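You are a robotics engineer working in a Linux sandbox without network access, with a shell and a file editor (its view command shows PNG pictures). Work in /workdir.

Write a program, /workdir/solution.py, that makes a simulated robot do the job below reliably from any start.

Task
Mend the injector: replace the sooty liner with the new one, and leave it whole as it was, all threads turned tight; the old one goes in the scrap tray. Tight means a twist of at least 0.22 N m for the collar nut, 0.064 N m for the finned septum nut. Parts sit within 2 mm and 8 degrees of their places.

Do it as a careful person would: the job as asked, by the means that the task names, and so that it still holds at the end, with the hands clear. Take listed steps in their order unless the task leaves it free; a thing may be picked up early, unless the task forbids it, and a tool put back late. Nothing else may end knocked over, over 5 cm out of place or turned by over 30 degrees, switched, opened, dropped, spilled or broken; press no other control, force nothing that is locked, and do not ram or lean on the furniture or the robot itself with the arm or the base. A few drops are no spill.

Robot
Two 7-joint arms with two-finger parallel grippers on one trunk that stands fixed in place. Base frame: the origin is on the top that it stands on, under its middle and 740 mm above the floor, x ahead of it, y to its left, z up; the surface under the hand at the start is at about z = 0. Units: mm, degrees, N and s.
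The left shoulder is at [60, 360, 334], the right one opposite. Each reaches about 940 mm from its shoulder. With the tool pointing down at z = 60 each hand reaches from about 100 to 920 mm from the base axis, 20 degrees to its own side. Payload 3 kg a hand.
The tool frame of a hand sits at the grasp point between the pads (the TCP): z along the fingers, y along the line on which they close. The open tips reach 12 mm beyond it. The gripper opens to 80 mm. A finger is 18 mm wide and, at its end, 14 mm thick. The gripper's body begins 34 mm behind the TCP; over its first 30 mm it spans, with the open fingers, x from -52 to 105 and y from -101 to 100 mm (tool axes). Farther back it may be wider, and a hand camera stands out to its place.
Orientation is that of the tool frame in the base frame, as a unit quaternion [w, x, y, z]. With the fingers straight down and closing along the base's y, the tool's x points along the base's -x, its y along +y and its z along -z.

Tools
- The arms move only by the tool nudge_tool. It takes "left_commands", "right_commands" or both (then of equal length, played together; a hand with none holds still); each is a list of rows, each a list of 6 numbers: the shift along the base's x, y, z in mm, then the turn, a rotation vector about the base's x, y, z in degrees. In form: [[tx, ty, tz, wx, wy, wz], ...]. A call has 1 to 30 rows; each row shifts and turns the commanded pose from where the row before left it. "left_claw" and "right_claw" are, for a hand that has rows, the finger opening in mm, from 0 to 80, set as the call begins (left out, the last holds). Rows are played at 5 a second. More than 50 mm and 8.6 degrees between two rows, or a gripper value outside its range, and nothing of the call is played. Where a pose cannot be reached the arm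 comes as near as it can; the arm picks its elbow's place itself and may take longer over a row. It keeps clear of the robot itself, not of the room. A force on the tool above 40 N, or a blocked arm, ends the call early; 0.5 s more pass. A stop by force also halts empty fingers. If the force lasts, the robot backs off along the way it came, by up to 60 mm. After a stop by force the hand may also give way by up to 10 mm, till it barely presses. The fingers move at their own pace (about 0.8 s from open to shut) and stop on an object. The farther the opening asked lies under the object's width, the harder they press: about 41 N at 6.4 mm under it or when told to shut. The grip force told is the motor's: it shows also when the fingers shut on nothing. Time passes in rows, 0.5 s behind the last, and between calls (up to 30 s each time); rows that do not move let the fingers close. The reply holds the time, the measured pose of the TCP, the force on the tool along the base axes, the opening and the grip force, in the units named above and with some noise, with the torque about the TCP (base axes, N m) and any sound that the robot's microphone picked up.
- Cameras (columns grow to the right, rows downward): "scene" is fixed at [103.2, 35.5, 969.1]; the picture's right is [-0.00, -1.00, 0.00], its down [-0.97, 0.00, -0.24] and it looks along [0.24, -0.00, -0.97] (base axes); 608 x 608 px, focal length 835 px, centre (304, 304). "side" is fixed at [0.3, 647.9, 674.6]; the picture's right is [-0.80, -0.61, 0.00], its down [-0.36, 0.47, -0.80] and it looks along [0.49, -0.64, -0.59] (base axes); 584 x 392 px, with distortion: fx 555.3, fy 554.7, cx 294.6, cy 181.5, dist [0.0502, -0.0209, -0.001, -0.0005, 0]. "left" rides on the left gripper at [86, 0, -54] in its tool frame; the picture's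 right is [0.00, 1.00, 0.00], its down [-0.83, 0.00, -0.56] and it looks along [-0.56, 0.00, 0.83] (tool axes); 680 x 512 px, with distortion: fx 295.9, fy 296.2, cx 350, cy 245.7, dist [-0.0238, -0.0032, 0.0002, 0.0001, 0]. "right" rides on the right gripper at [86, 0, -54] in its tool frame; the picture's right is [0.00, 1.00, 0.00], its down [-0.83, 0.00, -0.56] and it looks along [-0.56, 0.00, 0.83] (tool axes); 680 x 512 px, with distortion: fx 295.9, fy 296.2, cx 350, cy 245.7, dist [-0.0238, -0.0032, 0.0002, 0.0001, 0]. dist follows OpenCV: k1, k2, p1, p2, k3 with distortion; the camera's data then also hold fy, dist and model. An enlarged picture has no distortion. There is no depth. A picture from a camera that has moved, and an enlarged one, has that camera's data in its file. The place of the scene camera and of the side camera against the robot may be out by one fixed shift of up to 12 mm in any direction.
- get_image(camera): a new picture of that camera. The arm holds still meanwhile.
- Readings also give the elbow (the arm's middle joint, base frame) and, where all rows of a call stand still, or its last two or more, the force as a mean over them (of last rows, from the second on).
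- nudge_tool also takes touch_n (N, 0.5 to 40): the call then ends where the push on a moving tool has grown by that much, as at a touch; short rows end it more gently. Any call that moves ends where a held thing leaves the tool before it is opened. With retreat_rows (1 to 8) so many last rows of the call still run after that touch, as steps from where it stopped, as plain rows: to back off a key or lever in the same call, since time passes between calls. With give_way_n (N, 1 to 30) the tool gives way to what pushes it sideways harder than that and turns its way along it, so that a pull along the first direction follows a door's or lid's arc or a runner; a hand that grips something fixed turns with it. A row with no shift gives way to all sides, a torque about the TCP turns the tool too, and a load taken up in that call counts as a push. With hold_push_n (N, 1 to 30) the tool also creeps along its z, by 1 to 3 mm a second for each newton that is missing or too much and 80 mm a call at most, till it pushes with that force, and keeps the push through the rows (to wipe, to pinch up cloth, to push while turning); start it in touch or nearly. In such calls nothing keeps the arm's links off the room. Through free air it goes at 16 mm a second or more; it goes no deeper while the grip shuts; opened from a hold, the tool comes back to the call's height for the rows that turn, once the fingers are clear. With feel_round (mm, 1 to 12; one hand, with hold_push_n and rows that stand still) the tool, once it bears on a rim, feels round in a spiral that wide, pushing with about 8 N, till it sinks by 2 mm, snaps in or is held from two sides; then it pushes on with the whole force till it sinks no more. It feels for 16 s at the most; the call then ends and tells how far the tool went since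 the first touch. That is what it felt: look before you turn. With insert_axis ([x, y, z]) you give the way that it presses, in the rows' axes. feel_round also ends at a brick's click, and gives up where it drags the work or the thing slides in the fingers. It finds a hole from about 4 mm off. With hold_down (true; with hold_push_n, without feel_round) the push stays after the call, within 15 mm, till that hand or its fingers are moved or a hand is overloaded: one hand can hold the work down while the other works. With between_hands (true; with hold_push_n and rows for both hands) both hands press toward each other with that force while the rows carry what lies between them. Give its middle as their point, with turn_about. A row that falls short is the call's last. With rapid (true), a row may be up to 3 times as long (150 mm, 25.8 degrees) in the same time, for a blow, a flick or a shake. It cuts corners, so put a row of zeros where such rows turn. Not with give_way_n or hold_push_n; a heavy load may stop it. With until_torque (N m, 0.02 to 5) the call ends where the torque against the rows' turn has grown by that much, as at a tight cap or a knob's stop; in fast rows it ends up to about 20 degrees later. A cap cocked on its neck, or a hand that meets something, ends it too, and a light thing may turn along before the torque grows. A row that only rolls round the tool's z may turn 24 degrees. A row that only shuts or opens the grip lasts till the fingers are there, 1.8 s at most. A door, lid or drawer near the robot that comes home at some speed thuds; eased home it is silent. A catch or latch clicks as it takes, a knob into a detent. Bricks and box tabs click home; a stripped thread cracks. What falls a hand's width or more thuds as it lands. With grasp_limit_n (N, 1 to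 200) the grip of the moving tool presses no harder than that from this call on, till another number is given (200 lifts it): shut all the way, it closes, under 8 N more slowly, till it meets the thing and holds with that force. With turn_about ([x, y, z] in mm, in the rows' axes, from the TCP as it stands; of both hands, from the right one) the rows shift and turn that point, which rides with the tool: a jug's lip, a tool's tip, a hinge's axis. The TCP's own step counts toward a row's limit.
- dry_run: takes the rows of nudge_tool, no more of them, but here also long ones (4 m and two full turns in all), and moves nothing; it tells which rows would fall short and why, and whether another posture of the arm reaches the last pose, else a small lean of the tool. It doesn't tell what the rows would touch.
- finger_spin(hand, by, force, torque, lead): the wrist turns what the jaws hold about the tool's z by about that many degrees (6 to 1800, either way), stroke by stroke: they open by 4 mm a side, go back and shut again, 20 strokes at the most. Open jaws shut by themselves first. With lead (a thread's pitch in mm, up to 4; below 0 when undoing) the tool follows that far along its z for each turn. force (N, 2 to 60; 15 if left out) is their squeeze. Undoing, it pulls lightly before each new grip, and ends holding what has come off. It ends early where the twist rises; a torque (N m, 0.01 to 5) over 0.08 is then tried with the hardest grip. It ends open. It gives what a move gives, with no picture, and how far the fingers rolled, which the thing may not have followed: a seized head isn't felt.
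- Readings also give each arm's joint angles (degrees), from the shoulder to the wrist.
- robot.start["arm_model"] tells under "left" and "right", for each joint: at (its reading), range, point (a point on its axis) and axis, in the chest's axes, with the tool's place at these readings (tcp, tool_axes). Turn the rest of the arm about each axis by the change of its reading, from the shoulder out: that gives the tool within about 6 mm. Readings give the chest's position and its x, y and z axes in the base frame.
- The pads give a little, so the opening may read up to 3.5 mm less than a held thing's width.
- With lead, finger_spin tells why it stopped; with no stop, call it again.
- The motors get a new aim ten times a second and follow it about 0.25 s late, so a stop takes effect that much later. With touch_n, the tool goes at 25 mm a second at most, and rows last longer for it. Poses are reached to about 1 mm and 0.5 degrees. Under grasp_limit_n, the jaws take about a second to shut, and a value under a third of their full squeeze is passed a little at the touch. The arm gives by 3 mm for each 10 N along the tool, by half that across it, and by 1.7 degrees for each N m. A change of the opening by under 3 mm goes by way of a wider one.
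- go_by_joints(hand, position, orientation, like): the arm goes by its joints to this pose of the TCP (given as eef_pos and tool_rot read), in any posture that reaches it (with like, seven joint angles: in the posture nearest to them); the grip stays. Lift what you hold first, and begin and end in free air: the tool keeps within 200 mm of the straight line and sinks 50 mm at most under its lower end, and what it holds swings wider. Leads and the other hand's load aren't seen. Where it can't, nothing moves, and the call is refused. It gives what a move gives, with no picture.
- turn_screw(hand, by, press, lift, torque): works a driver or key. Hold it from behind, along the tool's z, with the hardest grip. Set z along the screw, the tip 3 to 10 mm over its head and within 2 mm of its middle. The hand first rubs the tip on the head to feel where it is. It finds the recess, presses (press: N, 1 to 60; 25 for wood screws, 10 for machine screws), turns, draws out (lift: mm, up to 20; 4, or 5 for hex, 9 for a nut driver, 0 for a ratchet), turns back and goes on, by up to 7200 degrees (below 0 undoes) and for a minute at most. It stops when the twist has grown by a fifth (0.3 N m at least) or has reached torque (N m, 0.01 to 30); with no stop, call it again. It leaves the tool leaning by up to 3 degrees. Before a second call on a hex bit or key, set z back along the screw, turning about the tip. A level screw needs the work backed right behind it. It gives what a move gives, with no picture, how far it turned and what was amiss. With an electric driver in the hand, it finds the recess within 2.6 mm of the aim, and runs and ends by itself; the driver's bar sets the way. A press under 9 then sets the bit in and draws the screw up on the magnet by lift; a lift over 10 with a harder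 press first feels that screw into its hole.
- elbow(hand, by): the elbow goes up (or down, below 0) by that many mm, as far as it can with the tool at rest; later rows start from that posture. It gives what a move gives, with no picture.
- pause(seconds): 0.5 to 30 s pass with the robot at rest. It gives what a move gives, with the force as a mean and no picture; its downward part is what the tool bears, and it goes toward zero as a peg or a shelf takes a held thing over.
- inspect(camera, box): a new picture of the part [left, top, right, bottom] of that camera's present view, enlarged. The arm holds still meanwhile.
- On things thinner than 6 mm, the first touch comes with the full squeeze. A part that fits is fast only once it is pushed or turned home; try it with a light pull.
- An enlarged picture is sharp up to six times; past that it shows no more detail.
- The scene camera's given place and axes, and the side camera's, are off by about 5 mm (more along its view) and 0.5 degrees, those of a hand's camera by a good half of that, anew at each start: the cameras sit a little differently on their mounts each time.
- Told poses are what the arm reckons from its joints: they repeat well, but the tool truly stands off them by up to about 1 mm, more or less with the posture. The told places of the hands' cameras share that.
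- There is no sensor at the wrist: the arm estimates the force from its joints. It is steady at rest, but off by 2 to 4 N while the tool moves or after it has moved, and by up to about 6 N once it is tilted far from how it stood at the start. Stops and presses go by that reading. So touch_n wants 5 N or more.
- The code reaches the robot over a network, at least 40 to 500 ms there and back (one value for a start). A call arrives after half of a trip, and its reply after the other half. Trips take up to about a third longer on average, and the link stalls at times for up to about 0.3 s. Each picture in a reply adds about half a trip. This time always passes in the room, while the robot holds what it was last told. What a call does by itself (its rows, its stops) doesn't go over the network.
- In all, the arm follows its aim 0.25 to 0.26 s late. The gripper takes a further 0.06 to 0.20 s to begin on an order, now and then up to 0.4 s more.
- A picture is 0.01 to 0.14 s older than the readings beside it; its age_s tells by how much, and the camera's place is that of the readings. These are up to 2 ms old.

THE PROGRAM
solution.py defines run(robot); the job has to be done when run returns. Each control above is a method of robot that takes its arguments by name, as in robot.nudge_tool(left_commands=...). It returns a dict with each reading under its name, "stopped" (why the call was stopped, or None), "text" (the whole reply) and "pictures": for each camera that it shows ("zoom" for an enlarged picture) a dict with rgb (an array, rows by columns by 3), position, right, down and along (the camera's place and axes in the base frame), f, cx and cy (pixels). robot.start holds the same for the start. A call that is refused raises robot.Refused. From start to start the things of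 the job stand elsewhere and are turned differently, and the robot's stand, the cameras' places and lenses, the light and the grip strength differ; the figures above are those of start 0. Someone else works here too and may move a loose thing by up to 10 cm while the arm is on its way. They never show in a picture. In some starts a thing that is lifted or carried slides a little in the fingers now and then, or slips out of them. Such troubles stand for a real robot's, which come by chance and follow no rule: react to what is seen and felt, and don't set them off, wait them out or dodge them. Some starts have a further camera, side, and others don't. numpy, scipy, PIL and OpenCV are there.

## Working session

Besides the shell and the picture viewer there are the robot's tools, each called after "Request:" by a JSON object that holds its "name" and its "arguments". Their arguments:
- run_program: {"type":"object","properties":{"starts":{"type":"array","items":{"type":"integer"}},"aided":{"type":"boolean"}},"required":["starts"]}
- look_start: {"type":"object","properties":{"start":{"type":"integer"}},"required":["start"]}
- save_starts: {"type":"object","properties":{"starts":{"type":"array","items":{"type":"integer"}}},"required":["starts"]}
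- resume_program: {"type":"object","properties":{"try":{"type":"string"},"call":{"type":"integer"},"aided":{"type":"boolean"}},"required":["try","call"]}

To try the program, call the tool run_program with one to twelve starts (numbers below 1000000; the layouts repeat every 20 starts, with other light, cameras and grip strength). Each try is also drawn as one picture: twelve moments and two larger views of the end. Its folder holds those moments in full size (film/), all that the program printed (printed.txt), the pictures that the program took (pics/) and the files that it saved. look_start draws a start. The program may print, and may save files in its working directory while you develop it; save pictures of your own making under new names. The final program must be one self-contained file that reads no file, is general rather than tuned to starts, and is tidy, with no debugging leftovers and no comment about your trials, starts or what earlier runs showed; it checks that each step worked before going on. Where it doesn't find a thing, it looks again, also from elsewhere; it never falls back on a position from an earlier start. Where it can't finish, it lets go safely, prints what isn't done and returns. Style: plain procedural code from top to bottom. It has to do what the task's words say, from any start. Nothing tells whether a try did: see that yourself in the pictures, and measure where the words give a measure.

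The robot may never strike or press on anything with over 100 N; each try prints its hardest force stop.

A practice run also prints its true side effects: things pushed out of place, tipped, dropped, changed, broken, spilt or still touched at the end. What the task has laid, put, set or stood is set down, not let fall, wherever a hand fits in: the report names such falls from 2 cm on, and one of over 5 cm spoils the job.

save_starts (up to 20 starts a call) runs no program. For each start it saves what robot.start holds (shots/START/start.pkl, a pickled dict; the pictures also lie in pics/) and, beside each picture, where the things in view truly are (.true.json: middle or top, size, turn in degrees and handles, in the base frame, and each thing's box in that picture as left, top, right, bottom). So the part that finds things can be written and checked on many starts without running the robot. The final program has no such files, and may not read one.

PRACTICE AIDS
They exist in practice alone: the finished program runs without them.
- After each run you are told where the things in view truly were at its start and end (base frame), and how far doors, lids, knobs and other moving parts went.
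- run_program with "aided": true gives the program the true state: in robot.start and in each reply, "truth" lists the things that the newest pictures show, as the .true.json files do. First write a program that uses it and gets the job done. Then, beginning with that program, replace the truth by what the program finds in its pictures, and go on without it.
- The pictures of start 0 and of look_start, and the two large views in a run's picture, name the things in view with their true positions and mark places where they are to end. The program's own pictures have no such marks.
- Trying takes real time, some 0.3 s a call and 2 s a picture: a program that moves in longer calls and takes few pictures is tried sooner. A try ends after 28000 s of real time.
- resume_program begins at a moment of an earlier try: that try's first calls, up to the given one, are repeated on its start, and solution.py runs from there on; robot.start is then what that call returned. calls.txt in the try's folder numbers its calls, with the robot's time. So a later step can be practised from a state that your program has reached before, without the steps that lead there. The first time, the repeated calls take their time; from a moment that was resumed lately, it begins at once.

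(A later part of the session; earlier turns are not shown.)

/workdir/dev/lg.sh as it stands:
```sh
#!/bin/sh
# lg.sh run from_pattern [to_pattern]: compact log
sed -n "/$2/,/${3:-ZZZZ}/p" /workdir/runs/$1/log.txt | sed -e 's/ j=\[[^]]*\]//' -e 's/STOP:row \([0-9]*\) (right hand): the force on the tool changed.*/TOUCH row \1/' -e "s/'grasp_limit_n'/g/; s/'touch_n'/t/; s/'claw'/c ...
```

```bash
cd /workdir; cat dev/x2.py dev/x4.py dev/x5.py; cat dev/trace.py 2>/dev/null
```

```text
def spin(**k):
    r=call('finger_spin',hand='right',**k); print(k,[l for l in r['text'].split('\n') if l.startswith(('fingers','stopped','heard'))]); return r
def yaws(tag):
    r=call('inspect',camera='scene',box=[0,0,608,608]) if 0 else state['robot'].get_image(camera='right')
    T={t['name']:t for t in r['truth']}
    print(tag,[(n[:6],T[n].get('yaw')) for n in('injector base','injector head','collar nut','finned septum nut') if n in T])
def st(a,f):
    grip(f); g=reading('gripper_force'); roll(a); h=[l for l in state['reading']['text'].split('\n') if 'heard' in l]; release(44); roll(-a); yaws('%d %.1fN %s'%(a,g,h))
def x2():
    roll(wrap(82-heading())); yaws('start')
    for f in (16,20,24,24,28): st(-30,f)
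    rise(126)
    for f in (5,7,9,12): st(30,f)
    st(60,14)
    spin(by=200,force=8,torque=0.08,lead=1.0); release(44); roll(wrap(82-heading())); yaws('spin')
    for f in (7,9,12,16,20,26,34): st(-30,f)

import random
def truth(name):
    for cam in ('right','scene','side'):
        if cam not in state['lenses']: continue
        r=state['robot'].get_image(camera=cam); _N[0]+=1
        for t in r['truth']:
            if t['name']==name and 'centre' in t: return t
def drop_towards(place,height,name,low):
    u=random.uniform(0.15,1.5); p=position()
    goal=p[:2]+min(u,1)*(place-p[:2])
    if u<1:
        rows=split(np.r_[goal-p[:2],0,0,0,0],35); play(rows[:-1] or [STILL]); play(rows[-1:]+[rows[-1]],claw=reading('opening')+8)
    else:
        move(goal,p[2]-(u-1)*2*(p[2]-low)); release(reading('opening')+6)
    h=[l for l in state['reading']['text'].split('\n') if 'heard' in l]
    r=call('pause',seconds=3); h+=[l for l in r['text'].split('\n') if 'heard' in l]
    release(80); rise(300); look()
    t=truth(name); print(name,'u=%.2f'%u,np.round(goal).tolist(),h,t and {k:t[k] for k in t if k in('centre','size','yaw')})
    if not t: return None
    c=np.array(t['centre'],float); y=bearing(c[:2])
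    try:
        if np.linalg.norm(c[:2]-SHOULDERS['right'])>270 and c[2]>-20:
            travel(c[:2]+40*direction(y),190,y); look(); look(c,60)
            if name=='heat guard':
                for o in (100,-80): roll(o-wrap(heading()-y)); look(c,60)
                roll(wrap(y-heading()))
    except RuntimeError as e: print(e)
    return c[:2]
def x4():
    random.seed(int(state['reading']['left_eef_pos'][0]*100+position()[1]*10))
    axis=find_nut(); spot=choose_spot('guard')
    take(axis,104,bearing(axis),50,25); lift(207,50)
    c=drop_towards(spot[0],207,'heat guard',100)
    if c is None or np.linalg.norm(c-axis)<30: take_guard_off()
    else: state['parked']['guard']=(c,0)
    global park,lay_in_tray
    def park(name,place,yaw):
        c=drop_towards(place,169,'finned septum nut',80); state['parked']['head']=(c if c is not None else place,0); return True
    take_head_off()
    def lay_in_tray():
        drop_towards(state['plates']['tray'][0],189,'sooty liner',120); return True
    try: scrap_old_liner()
    except RuntimeError: pass
    fetch_new_liner(); state['tilt']=0
    drop_towards(state['plates']['injector'][0]+[0,30],189,'liner',185)
    rest('right'); look(camera='scene')
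def job(): return [('ready',get_ready),('x',x4)]
def tru():
    r=state['robot'].get_image(camera='right'); _N[0]+=1
    T=[t for t in r.get('truth',[]) if t['name']=='heat guard']
    return np.array(T[0]['centre']),T[0].get('yaw')
def off():
    c,y=tru(); return round(float((c[:2]-position()[:2])@direction(heading()+90)),1),int(c[2]),y
def x5():
    grip(4); print(reading('opening'),reading('gripper_force')); release(75); print('eased',off()); look()
    out=[]
    for ease in (0,1):
      for k in range(14):
        c,y=tru()
        if abs(c[2]-37)>2: print('lost',c); break
        move(c[:2],64,pointing(y+163+0.7*k+(0 if abs(wrap(y+165-heading()))<90 else 180))); grip(25); o=reading('opening'); rel=(heading()-tru()[1])%360
        rise(70); lower(position()[:2],[58],heading())
        if ease: grip(4)
        release(66); d=off()
        if abs(d[0])>3: look(); grip(4); release(66); d=(d[0],off()[0])
        else: d=d[0]
        out.append('%.0f:%s'%(rel,d))
      out.append('\n')
    print(' '.join(out))


# ================= development trace (not part of the program)
import pickle as _pk, time as _tm, traceback as _tb
_f=open('log.txt','w'); _P=[]; _S={}; _N=[globals().get('_N0',0)]; _D=[0]
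def _w(*a): _f.write(' '*_D[0]+' '.join(map(str,a))+'\n'); _f.flush()
def _s(x):
    if isinstance(x,dict): return 'view' if 'tint' in x else '{..}'
    if isinstance(x,np.ndarray): return str(np.round(x,2).tolist()) if x.size<7 else 'arr'
    if isinstance(x,(tuple,list)): return '('+','.join(_s(y) for y in x[:4])+')'
    if isinstance(x,(float,np.floating)): return '%.2f'%x
    if isinstance(x,Rotation): return 'R'
    return str(x)
_call=call
def call(control,**kw):
    _S[_N[0]]=_pk.dumps({k:(np.packbits(v) if k in('bare','white') else v) for k,v in state.items() if k not in('robot','reading')})
    r=_call(control,**kw); _N[0]+=1; h=state['hand']
    if control=='inspect':
        p=r['pictures']['zoom']; q={k:v for k,v in p.items() if k!='rgb'}; q['png']=cv2.imencode('.png',p['rgb'][:,:,::-1])[1]
        _P.append(dict(n=_N[0],camera=kw['camera'],pic=q,reading={k:v for k,v in state['reading'].items() if k.startswith(h)},truth=r.get('truth'),hand=h,mats=dict(state['mats']),err=dict(state['mount errors'])))
        _w('#%d pic%d %s %s'%(_N[0],len(_P)-1,kw['camera'],kw['box']))
    elif control=='dry_run': _w('#%d dry'%_N[0],r['text'][:150])
    else:
        ex=[l for l in r['text'].split('\n') if not l.startswith(('t:','left_','right_','chest','head pan')) and 'joints allow' not in l and 'stops so far' not in l and l!=r['stopped']]
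        rows=np.array(kw.get(h+'_commands',[[0]*6]))
        o={k.replace(h+'_',''):(round(v,1) if isinstance(v,float) else v) for k,v in kw.items() if 'commands' not in k}
        _w('#%d t=%s %s %s%s -> p=%s y=%.1f j=%s F=%s Tz=%s o=%s g=%s %s %s'%(_N[0],r.get('t'),h[0],np.round(rows.sum(0)[[0,1,2,5]],1).tolist(),o or '',reading('eef_pos'),heading(),np.round(reading('joint angles')).astype(int).tolist(),reading('wrist_force'),reading('ft_torque')[2],reading('opening'),reading('gripper_force'),('STOP:'+r['stopped'][11:90]) if r['stopped'] else '',ex or ''))
    return r
def _wrap(name):
    fn=globals()[name]
    def g(*a,**k):
        big=name not in _SMALL
        if big: _w('>',name,*[_s(x) for x in a]); _D[0]+=1
        try: r=fn(*a,**k)
        except Exception as e:
            if big: _D[0]-=1
            _w('!',name,repr(e)); raise
        if big: _D[0]-=1
        if r is not None or not big: _w('<',name,*([] if big else [_s(x) for x in a]),'=',_s(r))
        if name=='calibrate': _w('CAL',_s(state['mount errors'][state['hand']]))
        return r
    globals()[name]=g
_SMALL='find_plate find_opening find_band find_patch guard_shows hanging_tip find_rod fit_lying_guard best_path'.split()
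for _n in _SMALL+'get_ready calibrate survey take_guard_off take_head_off scrap_old_liner fit_new_liner fit_head tighten_collar tighten_septum_nut fit_guard take park fetch enter feel_nut stroke lay_in_tray in_tray liner_in_hand fetch_new_liner put_liner_in put_head_on put_guard_on let_go choose_spot choose_approach seat_keys spun_tight recover_guard stand_guard_up right_guard examine_guard set_down find_parked'.split()+globals().get('_MORE',[]):
    if _n in globals(): _wrap(_n)
_run=run
def run(robot):
    try: _run(robot)
    except Exception: _w(_tb.format_exc()); print(_tb.format_exc()[-600:])
    finally: _pk.dump(_P,open('log.pkl','wb')); _pk.dump(_S,open('states.pkl','wb'))
```

```bash
cd /workdir; W=170 dev/lg.sh 022_start407 '> fit_guard' | head -60; python3 dev/r.py 022_start407 219 '[lambda:release(80),fit_guard]'
```

```text
> fit_guard
 > fetch guard 216
  #210 t=321.5 [-118.7,3.5,8.6,-36.2]{c: 80} -> p=[207.7,118.6,164.5] y=24.5 F=[-0.2,-1.5,-1.4] Tz=-0.06 o=80.0 g=0.1  
  #211 pic33 right [0,0,680,512]
  < find_opening view guard [190.1,110.2] 74 130 = [189.59,109.73]
  #212 t=322.6 [0.1,-0.6,-25.5,0.1] -> p=[208.2,117.8,138.7] y=24.7 F=[-1.4,-1.5,-0.2] Tz=0.1 o=80.0 g=0.1  
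  #213 pic34 right [207,110,496,328]
  < find_opening view guard [189.59,109.73] 74 15 = [189.46,109.87]
  > take [189.46,109.87] 64 24.54 50 25
   #214 t=324.1 [-18.7,-7.9,0.0,-0.2]{c: 70} -> p=[189.4,109.8,138.9] y=24.6 F=[-0.3,-0.3,0.2] Tz=0.03 o=72.1 g=0.0  
   #215 t=327.5 [0.1,0.1,-68.9,-0.1]{t: 6} -> p=[189.7,110.4,70.5] y=24.7 F=[-2.2,0.6,1.1] Tz=0.18 o=70.1 g=0.0  
   #216 t=328.3 [-0.2,-0.5,-4.5,-0.2]{t: 6} -> p=[189.0,109.2,65.5] y=24.2 F=[-1.2,-1.1,0.1] Tz=0.06 o=70.1 g=0.0  
   #217 t=329.1 [0.5,0.7,-1.5,0.3]{t: 6} -> p=[189.8,110.4,64.7] y=24.7 F=[-0.3,-2.6,-0.8] Tz=0.08 o=70.1 g=0.0  
   #218 t=330.7 [0.0,0.0,0.0,0.0]{g: 25,c: 0} -> p=[189.8,110.4,64.6] y=24.7 F=[-0.2,-2.4,-0.9] Tz=0.12 o=49.7 g=25.4  
  < take = True
  #219 t=333.0 [0.0,0.0,151.4,0.0] -> p=[189.9,109.7,162.1] y=24.7 F=[-1.7,-0.8,0.0] Tz=0.06 o=9.6 g=0.1 STOP:row 9 (right hand): the held thing left the tool; the comman
 < fetch = False
 #220 t=334.4 [0.0,0.0,0.0,0.0]{c: 80} -> p=[190.2,110.1,161.4] y=24.7 F=[-1.8,-1.0,0.2] Tz=0.08 o=80.0 g=0.1  
 #221 t=335.2 [0.0,0.0,29.6,0.0] -> p=[190.0,110.1,191.0] y=24.7 F=[0.8,-0.2,-0.2] Tz=-0.1 o=80.0 g=0.0  
 #222 t=336.8 [150.7,30.1,0.0,36.0] -> p=[340.6,140.0,191.1] y=61.1 F=[-1.3,-1.2,0.3] Tz=-0.03 o=80.0 g=0.0  
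 #223 pic35 right [0,0,680,512]
 < find_plate view injector [326.0,114.0] 150 = ([326.0,114.0],62.00)
 #224 pic36 right [258,135,444,275]
 < find_opening view nut [326.0,114.0] 131 15 = [325.71,115.02]
 #225 pic37 right [0,0,680,512]
 < guard_shows view [325.71,115.02] = False
 > fetch guard 216
  #226 t=339.2 [-132.9,-21.8,0.0,-36.5]{c: 80} -> p=[207.1,117.7,191.3] y=24.0 F=[-1.5,-0.6,1.8] Tz=0.11 o=80.0 g=0.0  
  #227 t=340.0 [0.6,0.5,-26.3,0.5]{c: 80} -> p=[207.8,118.7,165.3] y=24.8 F=[-0.8,-2.1,1.0] Tz=0.12 o=80.0 g=0.0  
  #228 pic38 right [0,0,680,512]
  < find_opening view guard [189.46,109.87] 74 130 = None
  #229 t=341.8 [0.0,0.0,0.0,109.7] -> p=[207.5,118.5,165.0] y=134.6 F=[-0.6,-1.3,2.1] Tz=0.1 o=80.0 g=0.1  
  #230 pic39 right [0,0,680,512]
  < find_opening view guard [189.46,109.87] 74 130 = None
  #231 t=344.2 [0.0,0.0,0.0,-180.1] -> p=[208.0,118.6,165.0] y=-46.2 F=[-1.3,-3.0,0.5] Tz=-0.03 o=80.0 g=0.0  
  #232 pic40 right [0,0,680,512]
  < find_opening view guard [189.46,109.87] 74 130 = None
 ! fetch RuntimeError("can't find the guard standing on the bench")
! fit_guard RuntimeError("can't find the guard standing on the bench")
> let_go
 #233 t=345.2 [0.0,0.0,0.0,0.0]{c: 80} -> p=[208.0,118.6,164.9] y=-45.5 F=[-1.7,-2.7,0.7] Tz=-0.06 o=80.0 g=0.1  
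#234 t=346.6 [0.0,0.0,95.1,0.0] -> p=[207.3,118.2,260.5] y=-45.5 F=[-2.8,-1.7,-0.3] Tz=0.05 o=80.0 g=0.0  
resume 022_start407 219
```

Request:
{"name": "resume_program", "arguments": {"try": "022_start407", "call": 219}}

```text
start 407: the program ran to its end; ended at 491 s after 105 calls; force stops 0; side effects: none; picture: runs/027_start407/film.png
truly, at the start (base frame, mm): injector base middle [327.0, 115.0, 42.0], turned -118.0 degrees; liner middle [304.0, 278.0, 47.0], turned -88.0 degrees; collar nut middle [327.0, 115.0, 83.0], turned -118.0 degrees; finned septum nut middle [327.0, 115.0, 123.0], turned -118.0 degrees; heat guard middle [327.0, 115.0, 77.0], turned -118.0 degrees; scrap tray top [287.0, -90.0, 4.0], turned -80.0 degrees; green wipes box middle [580.0, 485.0, 40.0], turned -82.0 degrees; injector leaflet middle [555.0, 99.0, 133.0], turned -95.0 degrees; purple glove carton middle [580.0, -285.0, 35.0], turned -96.0 degrees; new liner stand middle [296.0, 278.0, 21.0], turned -88.0 degrees; scrap tray middle [287.0, -90.0, 11.0], turned -80.0 degrees
truly, at the end (base frame, mm): injector base middle [327.0, 115.0, 42.0], turned -118.0 degrees; liner middle [327.0, 116.0, 61.0], turned -97.0 degrees; collar nut middle [327.0, 115.0, 83.0], turned -108.0 degrees; finned septum nut middle [327.0, 116.0, 123.0], turned -118.0 degrees; heat guard middle [327.0, 115.0, 77.0], turned -93.0 degrees; scrap tray top [287.0, -93.0, 4.0], turned -80.0 degrees; injector leaflet middle [555.0, 99.0, 133.0], turned -95.0 degrees; new liner stand middle [296.0, 278.0, 21.0], turned -88.0 degrees; scrap tray middle [287.0, -93.0, 11.0], turned -80.0 degrees; green wipes box middle [580.0, 485.0, 40.0], turned -82.0 degrees
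The injector is mended.
```

View /workdir/runs/027_start407/film.png

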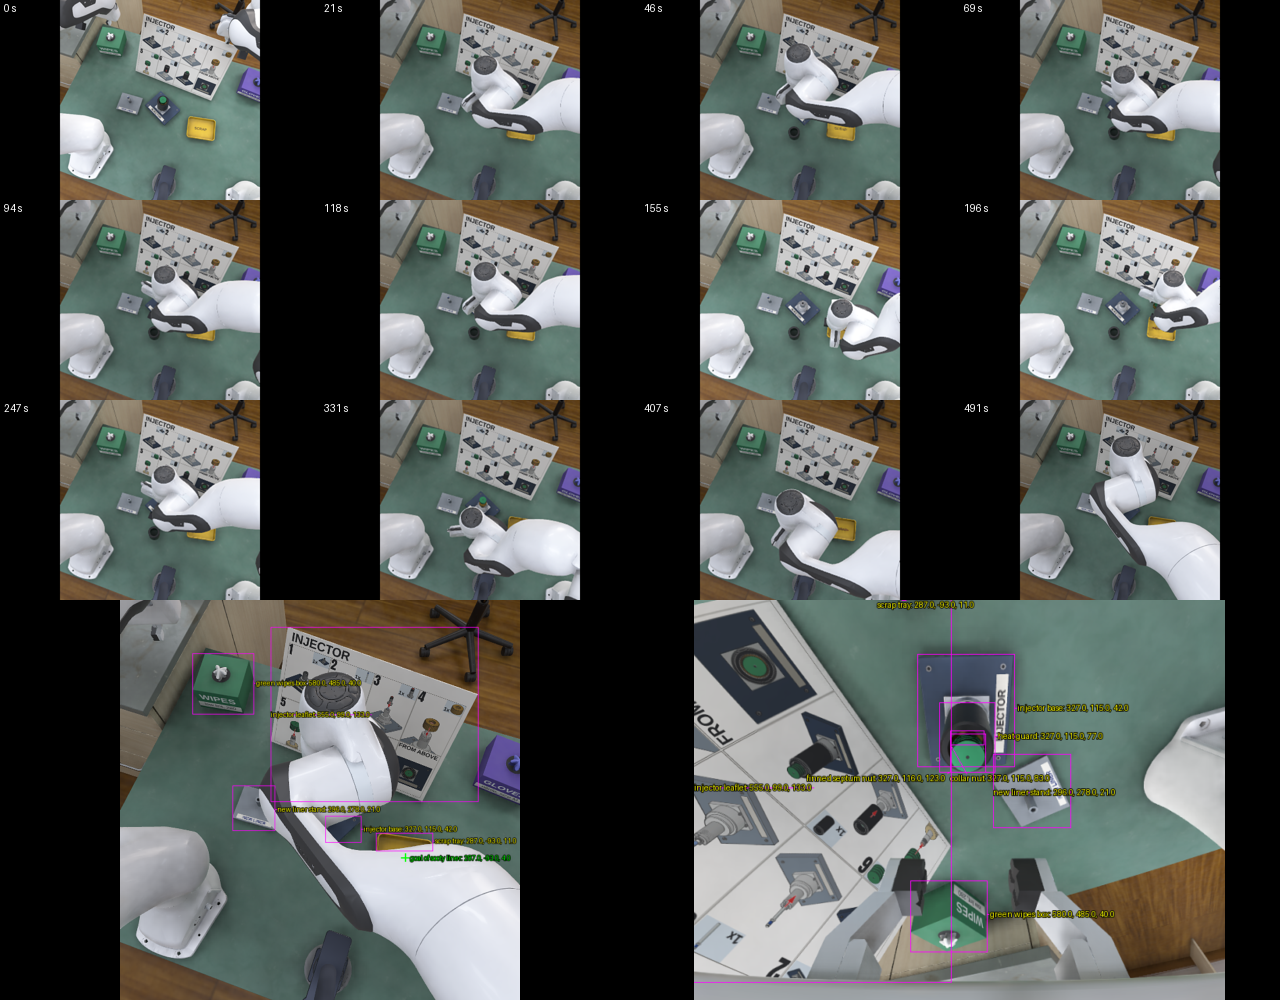

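```bash
cd /workdir; W=170 dev/lg.sh 027_start407 '> fit_guard' | grep -v 'fit_lying' | head -150
```

```text
> fit_guard
 > fetch guard 216
  > find_parked guard
   #221 t=335.2 [17.8,8.2,3.5,-0.2]{c: 80} -> p=[207.6,117.9,164.9] y=24.7 F=[0.6,-0.1,0.1] Tz=-0.09 o=80.0 g=0.1  
   #222 pic0 right [0,0,680,512]
   < find_opening view guard [189.46,109.87] 74 130 = None
   #223 t=337.4 [0.0,0.0,0.0,159.9] -> p=[207.1,118.3,164.9] y=-175.3 F=[-1.4,0.3,-1.0] Tz=0.14 o=80.0 g=0.0  
   #224 pic1 right [0,0,680,512]
   < find_opening view guard [189.46,109.87] 74 130 = None
   #225 t=339.8 [0.0,0.0,0.0,-180.1] -> p=[207.3,117.8,164.7] y=4.0 F=[-0.7,-0.9,-0.1] Tz=0.06 o=80.0 g=0.1  
   #226 pic2 right [0,0,680,512]
   < find_opening view guard [189.46,109.87] 74 130 = None
  > recover_guard
   #227 t=341.2 [0.0,0.0,50.3,0.0] -> p=[207.4,118.0,215.5] y=4.5 F=[-1.0,-0.5,1.0] Tz=0.23 o=80.0 g=0.0  
   #228 pic3 scene [0,0,608,608]
   < find_plate view guard [300.0,0.0] 600 = None
   #229 t=343.3 l [0.0,0.0,0.4,0.0] -> p=[399.7,490.6,419.5] y=20.9 F=[-1.1,-1.4,-1.2] Tz=-0.12 o=80.0 g=0.0  
   #230 t=344.1 l [0.3,-0.6,0.5,0.1] -> p=[400.0,489.7,420.7] y=20.9 F=[-1.3,-1.2,-1.3] Tz=-0.13 o=80.0 g=0.1  
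   #231 t=344.9 [0.0,0.0,34.9,0.0] -> p=[207.5,118.2,250.4] y=4.5 F=[-0.6,-0.4,0.7] Tz=0.14 o=80.0 g=0.2  
   #232 t=348.5 [222.5,-548.2,169.6,-15.2] -> p=[429.4,-430.8,419.6] y=-10.8 F=[-1.0,-0.2,-0.7] Tz=0.08 o=80.0 g=0.0  
   #233 pic4 scene [0,0,608,608]
   < find_plate view guard [300.0,0.0] 600 = ([207.0,63.0],114.00)
   > stand_guard_up [207.0,63.0]
    #234 dry every row is in reach
    #235 t=353.8 [-222.4,493.8,0.0,81.6]{c: 80} -> p=[207.8,63.3,419.8] y=70.8 F=[-1.3,-1.6,0.2] Tz=0.1 o=80.0 g=0.0  
    #236 t=356.4 [-0.8,-0.3,-204.8,0.1]{c: 80} -> p=[207.0,63.8,215.1] y=70.8 F=[-1.5,-1.7,0.7] Tz=0.03 o=80.0 g=0.1  
    #237 pic5 right [0,0,680,512]
    < find_opening view guard [207.0,63.0] 74 70 = None
    < find_plate view guard [207.0,63.0] 100 = ([214.0,63.0],114.00)
    > examine_guard [214.0,63.0]
     #238 t=358.4 [0.0,0.0,0.0,109.2] -> p=[206.9,63.7,215.6] y=-179.8 F=[-2.5,-1.3,-1.6] Tz=0.02 o=80.0 g=0.1  
     #239 pic6 right [231,70,470,249]
     < find_plate view guard [214.0,63.0] 30 = ([212.0,60.0],114.00)
     #240 t=360.6 [0.0,0.0,0.0,-110.2] -> p=[207.0,63.8,215.1] y=69.3 F=[-1.4,-2.4,0.4] Tz=0.0 o=80.0 g=0.0  
     #241 pic7 right [226,81,459,258]
     < find_plate view guard [214.0,63.0] 30 = ([214.0,63.0],115.00)
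     #242 t=362.7 [0.0,0.0,0.0,-69.3] -> p=[206.9,63.9,215.1] y=0.0 F=[-0.8,-1.6,0.5] Tz=0.21 o=80.0 g=0.1  
     #243 pic8 right [234,87,466,262]
     < find_plate view guard [214.0,63.0] 30 = ([217.0,58.0],114.00)
     #244 t=364.7 [0.0,0.0,0.0,70.0] -> p=[207.0,63.9,215.0] y=71.1 F=[-1.7,-2.8,1.3] Tz=0.01 o=80.0 g=0.1  
    < examine_guard = [213.33,59.85,25.65,294.82]
    > right_guard [213.33,59.85,25.65,294.82]
     #245 dry every row is in reach
     < best_path ((([222.99,38.97,215.0],R),([222.99,38.97,215.0],R),([222.99,38.97,29.65],R)),(([213.33,59.85,215.0],R),([213.33,59.85,215.0],R),([213.33,59.85,29.65],R)
     #246 dry every row is in reach
     < best_path ((([400.0,260.0,215.0],R),([400.0,260.0,215.0],R),([400.0,260.0,47.0],R),([388.94,239.83,215.0],R)),(([400.0,260.0,215.0],R),([400.0,260.0,215.0],R),([40
     #247 t=367.0 [6.3,-4.1,0.0,-46.3] -> p=[213.9,59.5,214.8] y=24.0 F=[-0.5,-2.5,-0.6] Tz=0.01 o=80.0 g=0.1  
     > take [213.33,59.85] 47.65 384.82 74 25
      #248 t=367.8 [-0.6,0.3,0.0,0.8]{c: 80} -> p=[212.5,60.1,214.7] y=25.0 F=[-1.7,-2.6,-0.1] Tz=0.01 o=80.0 g=0.1  
      #249 t=374.4 [0.8,-0.2,-146.4,-0.1]{t: 6} -> p=[212.7,59.7,67.9] y=25.0 F=[-0.2,-2.0,0.2] Tz=0.07 o=80.0 g=0.0  
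      #250 t=375.6 [0.1,-0.0,-14.6,-0.0]{t: 6} -> p=[213.1,59.8,53.9] y=25.0 F=[-1.1,-0.1,-0.4] Tz=0.12 o=80.0 g=0.0  
      #251 t=376.6 [0.2,0.0,-4.2,-0.1]{t: 6} -> p=[213.2,60.0,49.5] y=24.8 F=[-0.3,-0.7,-0.3] Tz=0.05 o=80.0 g=0.1  
      #252 t=377.5 [0.1,-0.2,-1.8,-0.0]{t: 6} -> p=[212.9,60.0,46.8] y=25.0 F=[-0.9,-1.8,1.4] Tz=0.06 o=80.0 g=0.1  
      #253 t=378.7 [0.0,0.0,0.0,0.0]{g: 25,c: 0} -> p=[212.9,60.1,48.2] y=25.0 F=[-2.1,-1.3,1.0] Tz=0.07 o=73.7 g=25.7  
     < take = True
     #254 t=381.9 [0.0,0.0,166.8,0.0] -> p=[213.4,59.6,214.7] y=25.0 F=[-1.5,-0.5,-1.2] Tz=0.07 o=73.7 g=26.4  
     #255 t=386.4 [-23.4,50.4,0.3,-70.4] -> p=[190.0,110.0,213.8] y=-45.6 F=[-1.8,-0.6,-0.7] Tz=0.0 o=73.7 g=26.2  
     > set_down [190.0,110.0] 47.00 314.54 74 50
      #256 t=387.2 [0.0,0.0,0.0,0.2] -> p=[189.8,109.8,214.1] y=-45.5 F=[-0.6,-0.3,-0.4] Tz=0.13 o=73.7 g=26.3  
      #257 t=389.2 [0.2,0.2,-132.1,0.1] -> p=[189.9,110.1,81.9] y=-45.5 F=[-1.0,-1.4,0.1] Tz=0.11 o=73.7 g=26.3  
      #258 t=391.7 [0.1,-0.1,-40.9,0.1]{t: 6} -> p=[189.5,110.5,48.1] y=-45.4 F=[-0.9,-1.7,1.6] Tz=0.24 o=73.7 g=26.6 TOUCH row 9
      #259 t=392.7 [0.0,0.0,0.0,0.0]{c: 80} -> p=[189.5,110.5,48.1] y=-45.4 F=[-0.5,-2.0,0.1] Tz=0.1 o=80.0 g=0.0  
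      #260 t=393.5 [0.0,0.0,20.9,0.0] -> p=[189.5,109.5,68.7] y=-45.4 F=[-1.4,-1.6,0.2] Tz=0.04 o=80.0 g=0.0  
      #261 t=395.1 [0.0,0.0,0.0,0.0]{g: 10,c: 64} -> p=[189.7,109.5,68.5] y=-45.4 F=[-1.4,-2.0,-0.1] Tz=0.0 o=65.0 g=0.0  
     < set_down = True
     #262 t=397.4 [0.0,0.0,146.5,0.0] -> p=[190.6,109.7,215.9] y=-45.1 F=[-2.1,-1.3,-0.3] Tz=-0.03 o=67.9 g=0.0  
     #263 t=398.7 [0.0,0.0,-0.9,-0.0]{c: 80} -> p=[189.8,110.4,214.8] y=-45.0 F=[-0.7,-1.1,0.7] Tz=0.04 o=79.9 g=0.0  
    < right_guard = [190.0,110.0]
    #264 dry every row is in reach
    #265 t=402.4 [0.2,-0.4,0.2,119.6]{c: 80} -> p=[189.9,110.1,214.4] y=74.7 F=[-1.7,-1.4,1.1] Tz=0.13 o=79.9 g=0.0  
    #266 pic9 right [0,0,680,512]
    < find_opening view guard [190.0,110.0] 74 70 = None
    < find_plate view guard [190.0,110.0] 100 = ([194.0,111.0],44.00)
    > examine_guard [194.0,111.0]
     #267 t=404.4 [0.0,0.0,0.0,109.4] -> p=[189.8,109.9,214.5] y=-175.8 F=[-1.7,-0.4,0.9] Tz=0.18 o=79.9 g=0.0  
     #268 pic10 right [229,72,467,252]
     < find_plate view guard [194.0,111.0] 30 = ([189.0,106.0],44.00)
     #269 t=406.7 [0.0,0.0,0.0,-110.1] -> p=[189.5,110.0,214.8] y=73.2 F=[-1.3,-1.4,0.1] Tz=0.07 o=79.9 g=0.0  
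     #270 pic11 right [228,82,462,258]
     < find_plate view guard [194.0,111.0] 30 = ([194.0,111.0],44.00)
     #271 t=408.7 [0.0,0.0,0.0,-69.0] -> p=[190.3,110.0,214.3] y=3.9 F=[-0.6,-1.6,0.7] Tz=0.06 o=79.9 g=0.1  
     #272 pic12 right [233,83,467,259]
     < find_plate view guard [194.0,111.0] 30 = ([195.0,109.0],44.00)
     #273 t=411.0 [0.0,0.0,0.0,70.2] -> p=[189.8,110.1,214.6] y=75.0 F=[-0.9,-1.1,-0.1] Tz=0.01 o=79.9 g=0.1  
    < examine_guard = [191.6,107.47,26.86,224.32]
    > right_guard [191.6,107.47,26.86,224.32]
     #274 dry every row is in reach
     < best_path ((([175.14,91.4,215.0],R),([175.14,91.4,215.0],R),([175.14,91.4,30.86],R)),(([191.6,107.47,215.0],R),([191.6,107.47,215.0],R),([191.6,107.47,30.86],R)),(
     #275 dry every row is in reach
     < best_path ((([392.79,246.85,215.0],R),([392.79,246.85,215.0],R),([392.79,246.85,65.0],R)),(([400.33,245.0,215.0],R),([400.33,245.0,215.0],R),([400.33,245.0,65.0],R
     #276 t=413.0 [-14.7,-18.7,0.4,-30.7] -> p=[175.3,90.9,214.6] y=44.0 F=[-1.2,-1.3,0.0] Tz=-0.01 o=79.9 g=0.0  
     > take [175.14,91.4] 30.86 404.32 50 25
      #277 t=414.0 [-0.2,0.5,0.0,0.3]{c: 70} -> p=[174.3,91.8,214.7] y=44.8 F=[-1.8,-1.2,-0.1] Tz=0.07 o=70.9 g=0.1  
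      #278 t=420.6 [0.7,-0.3,-148.2,-0.3]{t: 6} -> p=[174.7,91.5,67.5] y=44.1 F=[-0.8,-1.2,1.0] Tz=-0.09 o=70.1 g=0.1  
      #279 t=422.4 [0.1,-0.1,-29.6,-0.1]{t: 6} -> p=[175.0,91.4,38.5] y=43.9 F=[-1.7,-1.3,1.2] Tz=0.07 o=70.1 g=0.0  
      #280 t=423.4 [0.1,-0.0,-5.6,0.3]{t: 6} -> p=[175.2,92.4,32.8] y=44.0 F=[-1.3,-1.8,0.8] Tz=0.03 o=70.1 g=0.0  
      #281 t=424.2 [-0.1,-1.0,-1.9,0.3]{t: 6} -> p=[175.3,90.8,30.7] y=44.6 F=[-1.0,-0.9,0.7] Tz=0.04 o=70.1 g=0.1  
      #282 t=425.8 [0.0,0.0,0.0,0.0]{g: 25,c: 0} -> p=[175.2,90.7,30.4] y=44.6 F=[-0.7,-0.7,0.2] Tz=0.01 o=49.7 g=24.9  
     < take = True
     #283 t=429.1 [0.0,0.0,184.6,0.0] -> p=[174.8,90.2,215.5] y=44.6 F=[-0.7,-1.3,-2.6] Tz=0.02 o=49.7 g=24.1  
     #284 t=433.3 [240.2,170.1,-0.5,136.2] -> p=[414.6,261.6,215.4] y=-178.4 F=[-1.1,-1.5,-0.7] Tz=-0.01 o=49.7 g=24.4  
     > set_down [415.0,260.33] 65 181.26 50 74
      #285 t=436.3 [0.4,-1.3,0.0,-0.2] -> p=[414.7,260.4,216.1] y=-179.3 F=[-0.6,-0.8,-1.7] Tz=0.11 o=49.7 g=24.3  
      #286 t=438.1 [0.3,-0.1,-116.1,-0.0] -> p=[414.5,261.3,99.2] y=-178.3 F=[-1.9,-1.7,-0.1] Tz=0.11 o=49.7 g=24.2  
      #287 t=440.6 [0.5,-1.0,-40.2,-0.3]{t: 6} -> p=[414.7,260.7,66.9] y=-178.9 F=[-1.5,-1.0,0.8] Tz=0.11 o=49.7 g=24.2 TOUCH row 9
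      #288 t=441.6 [0.0,0.0,0.0,0.0]{c: 75} -> p=[414.7,260.6,66.8] y=-178.9 F=[-0.9,-1.0,-0.7] Tz=0.11 o=74.6 g=0.1  
      #289 t=442.6 [0.0,0.0,26.2,0.0] -> p=[415.1,259.9,92.4] y=-178.7 F=[-1.2,-1.5,-1.0] Tz=0.01 o=74.6 g=0.1  
      #290 t=446.2 [0.0,0.0,0.0,0.0]{g: 10,c: 40} -> p=[415.3,259.8,92.2] y=-178.7 F=[-1.6,-1.9,-1.4] Tz=0.1 o=41.9 g=0.0  
     < set_down = True
     #291 t=447.8 [0.0,0.0,122.8,0.0] -> p=[415.1,259.8,216.1] y=-178.6 F=[-0.2,-1.9,-0.2] Tz=0.03 o=39.8 g=0.1  
     #292 t=450.4 [0.0,0.0,-1.1,0.3]{c: 80} -> p=[414.9,260.2,214.5] y=-178.7 F=[-2.1,-0.8,1.4] Tz=0.09 o=79.8 g=0.0  
    < right_guard = [400.0,260.0]
    #293 dry every row is in reach
    #294 t=454.3 [-14.9,-0.2,0.5,-120.0]{c: 80} -> p=[400.7,259.8,214.9] y=61.0 F=[-0.7,-1.1,-0.9] Tz=0.11 o=79.8 g=0.0  
    #295 pic13 right [0,0,680,512]
    < find_opening view guard [400.0,260.0] 74 70 = [403.61,258.65]
   < stand_guard_up = True
  < recover_guard = True
  > find_parked guard
   #296 t=455.5 [12.6,16.3,-49.9,-0.1]{c: 80} -> p=[412.8,276.9,165.1] y=61.2 F=[-1.7,-1.2,0.1] Tz=0.21 o=79.8 g=0.1  
   #297 pic14 right [0,0,680,512]
   < find_opening view guard [403.61,258.65] 74 130 = [403.82,258.84]
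   #298 t=456.5 [0.7,-0.6,-26.1,-0.2] -> p=[414.0,276.1,139.5] y=60.7 F=[-0.9,-0.7,2.2] Tz=0.08 o=79.8 g=0.0  
   #299 pic15 right [207,109,495,326]
   < find_opening view guard [403.82,258.84] 74 15 = [403.59,258.98]
  < find_parked = [403.59,258.98]
  > choose_approach [403.59,258.98] 64 139.50 60.95 arr
   #300 dry every row is in reach
  < choose_approach = (35.95,0)
  > take [403.59,258.98] 64 35.95 50 25
   #301 t=458.2 [-10.4,-17.1,0.0,-24.7]{c: 70} -> p=[404.0,258.4,138.9] y=36.3 F=[-1.1,-0.3,0.7] Tz=0.14 o=70.9 g=0.1  
   #302 t=461.7 [-0.4,0.6,-68.9,-0.3]{t: 6} -> p=[403.6,258.3,70.1] y=36.0 F=[-1.4,-1.9,-0.4] Tz=0.05 o=70.9 g=0.2  
   #303 t=462.5 [-0.0,0.7,-4.1,-0.0]{t: 6} -> p=[403.2,259.5,66.1] y=36.0 F=[-1.7,-1.4,1.2] Tz=0.09 o=70.9 g=0.0  
   #304 t=463.3 [0.4,-0.5,-2.1,-0.0]{t: 6} -> p=[404.4,258.8,64.2] y=36.0 F=[-2.0,-1.0,-0.1] Tz=0.16 o=70.9 g=0.0  
   #305 t=464.9 [0.0,0.0,0.0,0.0]{g: 25,c: 0} -> p=[404.2,258.5,64.0] y=35.9 F=[-0.8,-1.8,0.6] Tz=0.14 o=49.4 g=26.1  
  < take = True
  #306 t=467.7 [0.0,0.0,152.0,0.0] -> p=[403.5,259.3,215.5] y=36.0 F=[-1.3,-0.5,-1.5] Tz=0.12 o=49.4 g=25.5  
 < fetch = True
 > put_guard_on
  #307 t=469.1 [-55.5,-106.1,0.5,24.7] -> p=[348.5,152.7,216.5] y=60.7 F=[-2.4,0.3,1.2] Tz=0.06 o=49.4 g=26.4  
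  #308 pic16 right [0,0,680,512]
  < find_plate view injector [326.0,114.0] 150 = ([327.0,117.0],62.00)
  #309 pic17 right [269,94,437,221]
  < find_opening view nut [327.0,117.0] 131 15 = [325.61,115.08]
  #310 t=471.1 [-22.9,-37.6,0.0,-25.0] -> p=[325.1,115.3,216.3] y=35.7 F=[0.5,-1.8,-1.7] Tz=0.15 o=49.4 g=25.6  
  > enter [325.61,115.08] 35.71 195 10
   #311 t=472.2 [0.5,-0.2,-14.3,-0.0]{t: 6} -> p=[326.2,115.5,201.7] y=35.6 F=[-2.4,-1.5,0.1] Tz=0.1 o=49.4 g=25.9  
   #312 t=473.1 [-0.6,-0.4,-3.7,0.1]{t: 6} -> p=[325.6,114.6,198.2] y=35.6 F=[-0.7,-0.5,-1.3] Tz=0.1 o=49.4 g=25.4  
   #313 t=474.3 [0.0,0.5,-13.2,0.1]{t: 6} -> p=[325.6,114.4,184.2] y=35.6 F=[-0.3,-1.1,1.2] Tz=0.12 o=49.4 g=26.0  
  < enter = True
```

```bash
cd /workdir; W=170 dev/lg.sh 022_start416 '> take_guard_off' | head -40; python3 dev/r.py 022_start416 35 '[lambda:release(80),take_guard_off,take_head_off,scrap_old_liner,fit_new_liner,fit_head,tighten_collar,tighten_septum_nut,fit_guard]'
```

```text
> take_guard_off
 #22 t=30.4 [0.0,0.0,31.8,0.0] -> p=[180.0,68.2,190.8] y=73.6 F=[0.6,-2.4,0.2] Tz=0.02 o=80.1 g=0.0  
 #23 t=31.5 [11.2,31.6,0.2,0.5] -> p=[192.1,99.5,191.3] y=74.0 F=[0.2,-2.7,1.1] Tz=0.0 o=80.1 g=0.1  
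 #24 pic9 right [0,0,680,512]
 < find_plate view injector [183.0,71.0] 150 = ([182.0,70.0],84.00)
 #25 pic10 right [258,129,446,270]
 < find_opening view nut [182.0,70.0] 131 15 = [181.9,69.98]
 #26 pic11 right [0,0,680,512]
 < guard_shows view [181.9,69.98] = True
 > choose_spot guard
  #27 dry every row is in reach
 < choose_spot = ([240.0,-70.0],8.17)
 > take [181.9,69.98] 104 74.17 50 25
  #28 t=35.6 [-10.2,-29.5,0.0,0.2]{c: 70} -> p=[181.3,70.0,190.7] y=74.5 F=[0.3,-3.2,0.1] Tz=-0.06 o=69.9 g=0.1  
  #29 t=39.9 [0.6,-0.0,-80.7,-0.3]{t: 6} -> p=[181.4,70.6,111.6] y=74.2 F=[1.8,-1.5,0.2] Tz=0.11 o=69.9 g=0.1  
  #30 t=41.1 [0.5,-0.6,-5.6,0.0]{t: 6} -> p=[181.7,69.2,105.9] y=74.1 F=[0.7,-3.4,-1.0] Tz=0.13 o=69.9 g=0.1  
  #31 t=42.2 [0.2,0.8,-1.9,0.1]{t: 6} -> p=[182.3,70.5,103.9] y=74.2 F=[1.9,-2.7,-0.1] Tz=0.2 o=69.9 g=0.1  
  #32 t=44.6 [0.0,0.0,0.0,0.0]{g: 25,c: 0} -> p=[181.8,70.8,103.9] y=74.2 F=[1.0,-1.2,-0.5] Tz=-0.08 o=50.7 g=21.5  ['heard: pop']
 < take = True
 #33 t=46.8 [0.0,0.0,103.1,0.0] -> p=[181.6,70.4,207.0] y=74.3 F=[-0.7,-1.2,-0.9] Tz=-0.29 o=50.7 g=21.8  
 > park guard [240.0,-70.0] 8.17
  #34 t=49.5 [58.4,-140.4,0.0,-66.1] -> p=[241.2,-70.4,206.6] y=8.1 F=[1.3,-1.0,-1.5] Tz=0.01 o=50.7 g=21.8  
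  #35 t=52.3 [-1.2,0.4,-107.6,0.0] -> p=[239.5,-69.4,99.1] y=8.3 F=[0.2,-1.6,1.1] Tz=0.13 o=9.4 g=0.1 STOP:row 6 (right hand): the held thing left the tool; the commanded
 < park = False
 #36 t=54.0 [0.0,0.0,0.0,0.0]{c: 80} -> p=[239.5,-69.3,99.0] y=8.3 F=[0.7,-1.6,0.8] Tz=0.14 o=80.1 g=0.1  
 #37 t=55.4 [0.0,0.0,92.0,0.0] -> p=[238.9,-69.7,191.5] y=8.1 F=[0.4,-3.0,0.6] Tz=-0.18 o=80.1 g=0.1  
 #38 t=58.1 [-48.7,168.6,-0.5,66.0] -> p=[191.4,98.7,190.3] y=74.2 F=[1.6,-2.5,0.2] Tz=0.01 o=80.1 g=0.0  
 #39 pic12 right [0,0,680,512]
 < find_plate view injector [182.0,70.0] 150 = ([182.0,70.0],84.00)
 #40 pic13 right [258,131,447,273]
 < find_opening view nut [182.0,70.0] 131 15 = [181.81,69.77]
 #41 pic14 right [0,0,680,512]
 < guard_shows view [181.81,69.77] = False
 #42 t=61.0 [5.5,19.2,-25.3,0.0]{c: 80} -> p=[196.0,117.8,164.4] y=74.3 F=[0.1,-1.9,0.5] Tz=0.18 o=80.1 g=0.0  
 #43 pic15 right [0,0,680,512]
 < find_opening view guard [191.4,98.7] 74 130 = None
 #44 t=63.5 [0.0,0.0,0.0,109.9] -> p=[196.2,118.5,164.9] y=-175.5 F=[1.2,-3.2,0.4] Tz=0.17 o=80.1 g=0.0  
 #45 pic16 right [0,0,680,512]
 < find_opening view guard [191.4,98.7] 74 130 = None
 #46 t=66.7 [0.0,0.0,0.0,-180.3] -> p=[196.5,118.4,164.9] y=3.1 F=[1.0,-1.8,-1.5] Tz=0.13 o=80.1 g=0.0  
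resume 022_start416 35
```

Request:
{"name": "resume_program", "arguments": {"try": "022_start416", "call": 35}}

```text
start 416: the program ran to its end; ended at 601 s after 314 calls; force stops 0; side effects: none; picture: runs/028_start416/film.png
truly, at the start (base frame, mm): injector base middle [181.0, 70.0, 42.0], turned -95.0 degrees; liner middle [147.0, 222.0, 47.0], turned -103.0 degrees; finned septum nut middle [181.0, 70.0, 123.0], turned -95.0 degrees; heat guard middle [181.0, 70.0, 77.0], turned -95.0 degrees; scrap tray top [127.0, -110.0, 4.0], turned -88.0 degrees; green wipes box middle [430.0, 435.0, 40.0], turned -82.0 degrees
truly, at the end (base frame, mm): injector base middle [181.0, 70.0, 42.0], turned -95.0 degrees; liner middle [147.0, 222.0, 47.0], turned -103.0 degrees; finned septum nut middle [181.0, 70.0, 123.0], turned -95.0 degrees; heat guard middle [248.0, -98.0, 37.0], turned -146.0 degrees; scrap tray top [127.0, -110.0, 4.0], turned -88.0 degrees; injector leaflet middle [405.0, 26.0, 133.0], turned -94.0 degrees; scrap tray middle [127.0, -110.0, 11.0], turned -88.0 degrees; purple glove carton middle [430.0, -335.0, 35.0], turned -96.0 degrees; new liner stand middle [140.0, 224.0, 21.0], turned -103.0 degrees
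Stopped: the hand can't reach the place it needs. Not done: 1, 2, 3, 4, 5, 6, 7, 8.
```

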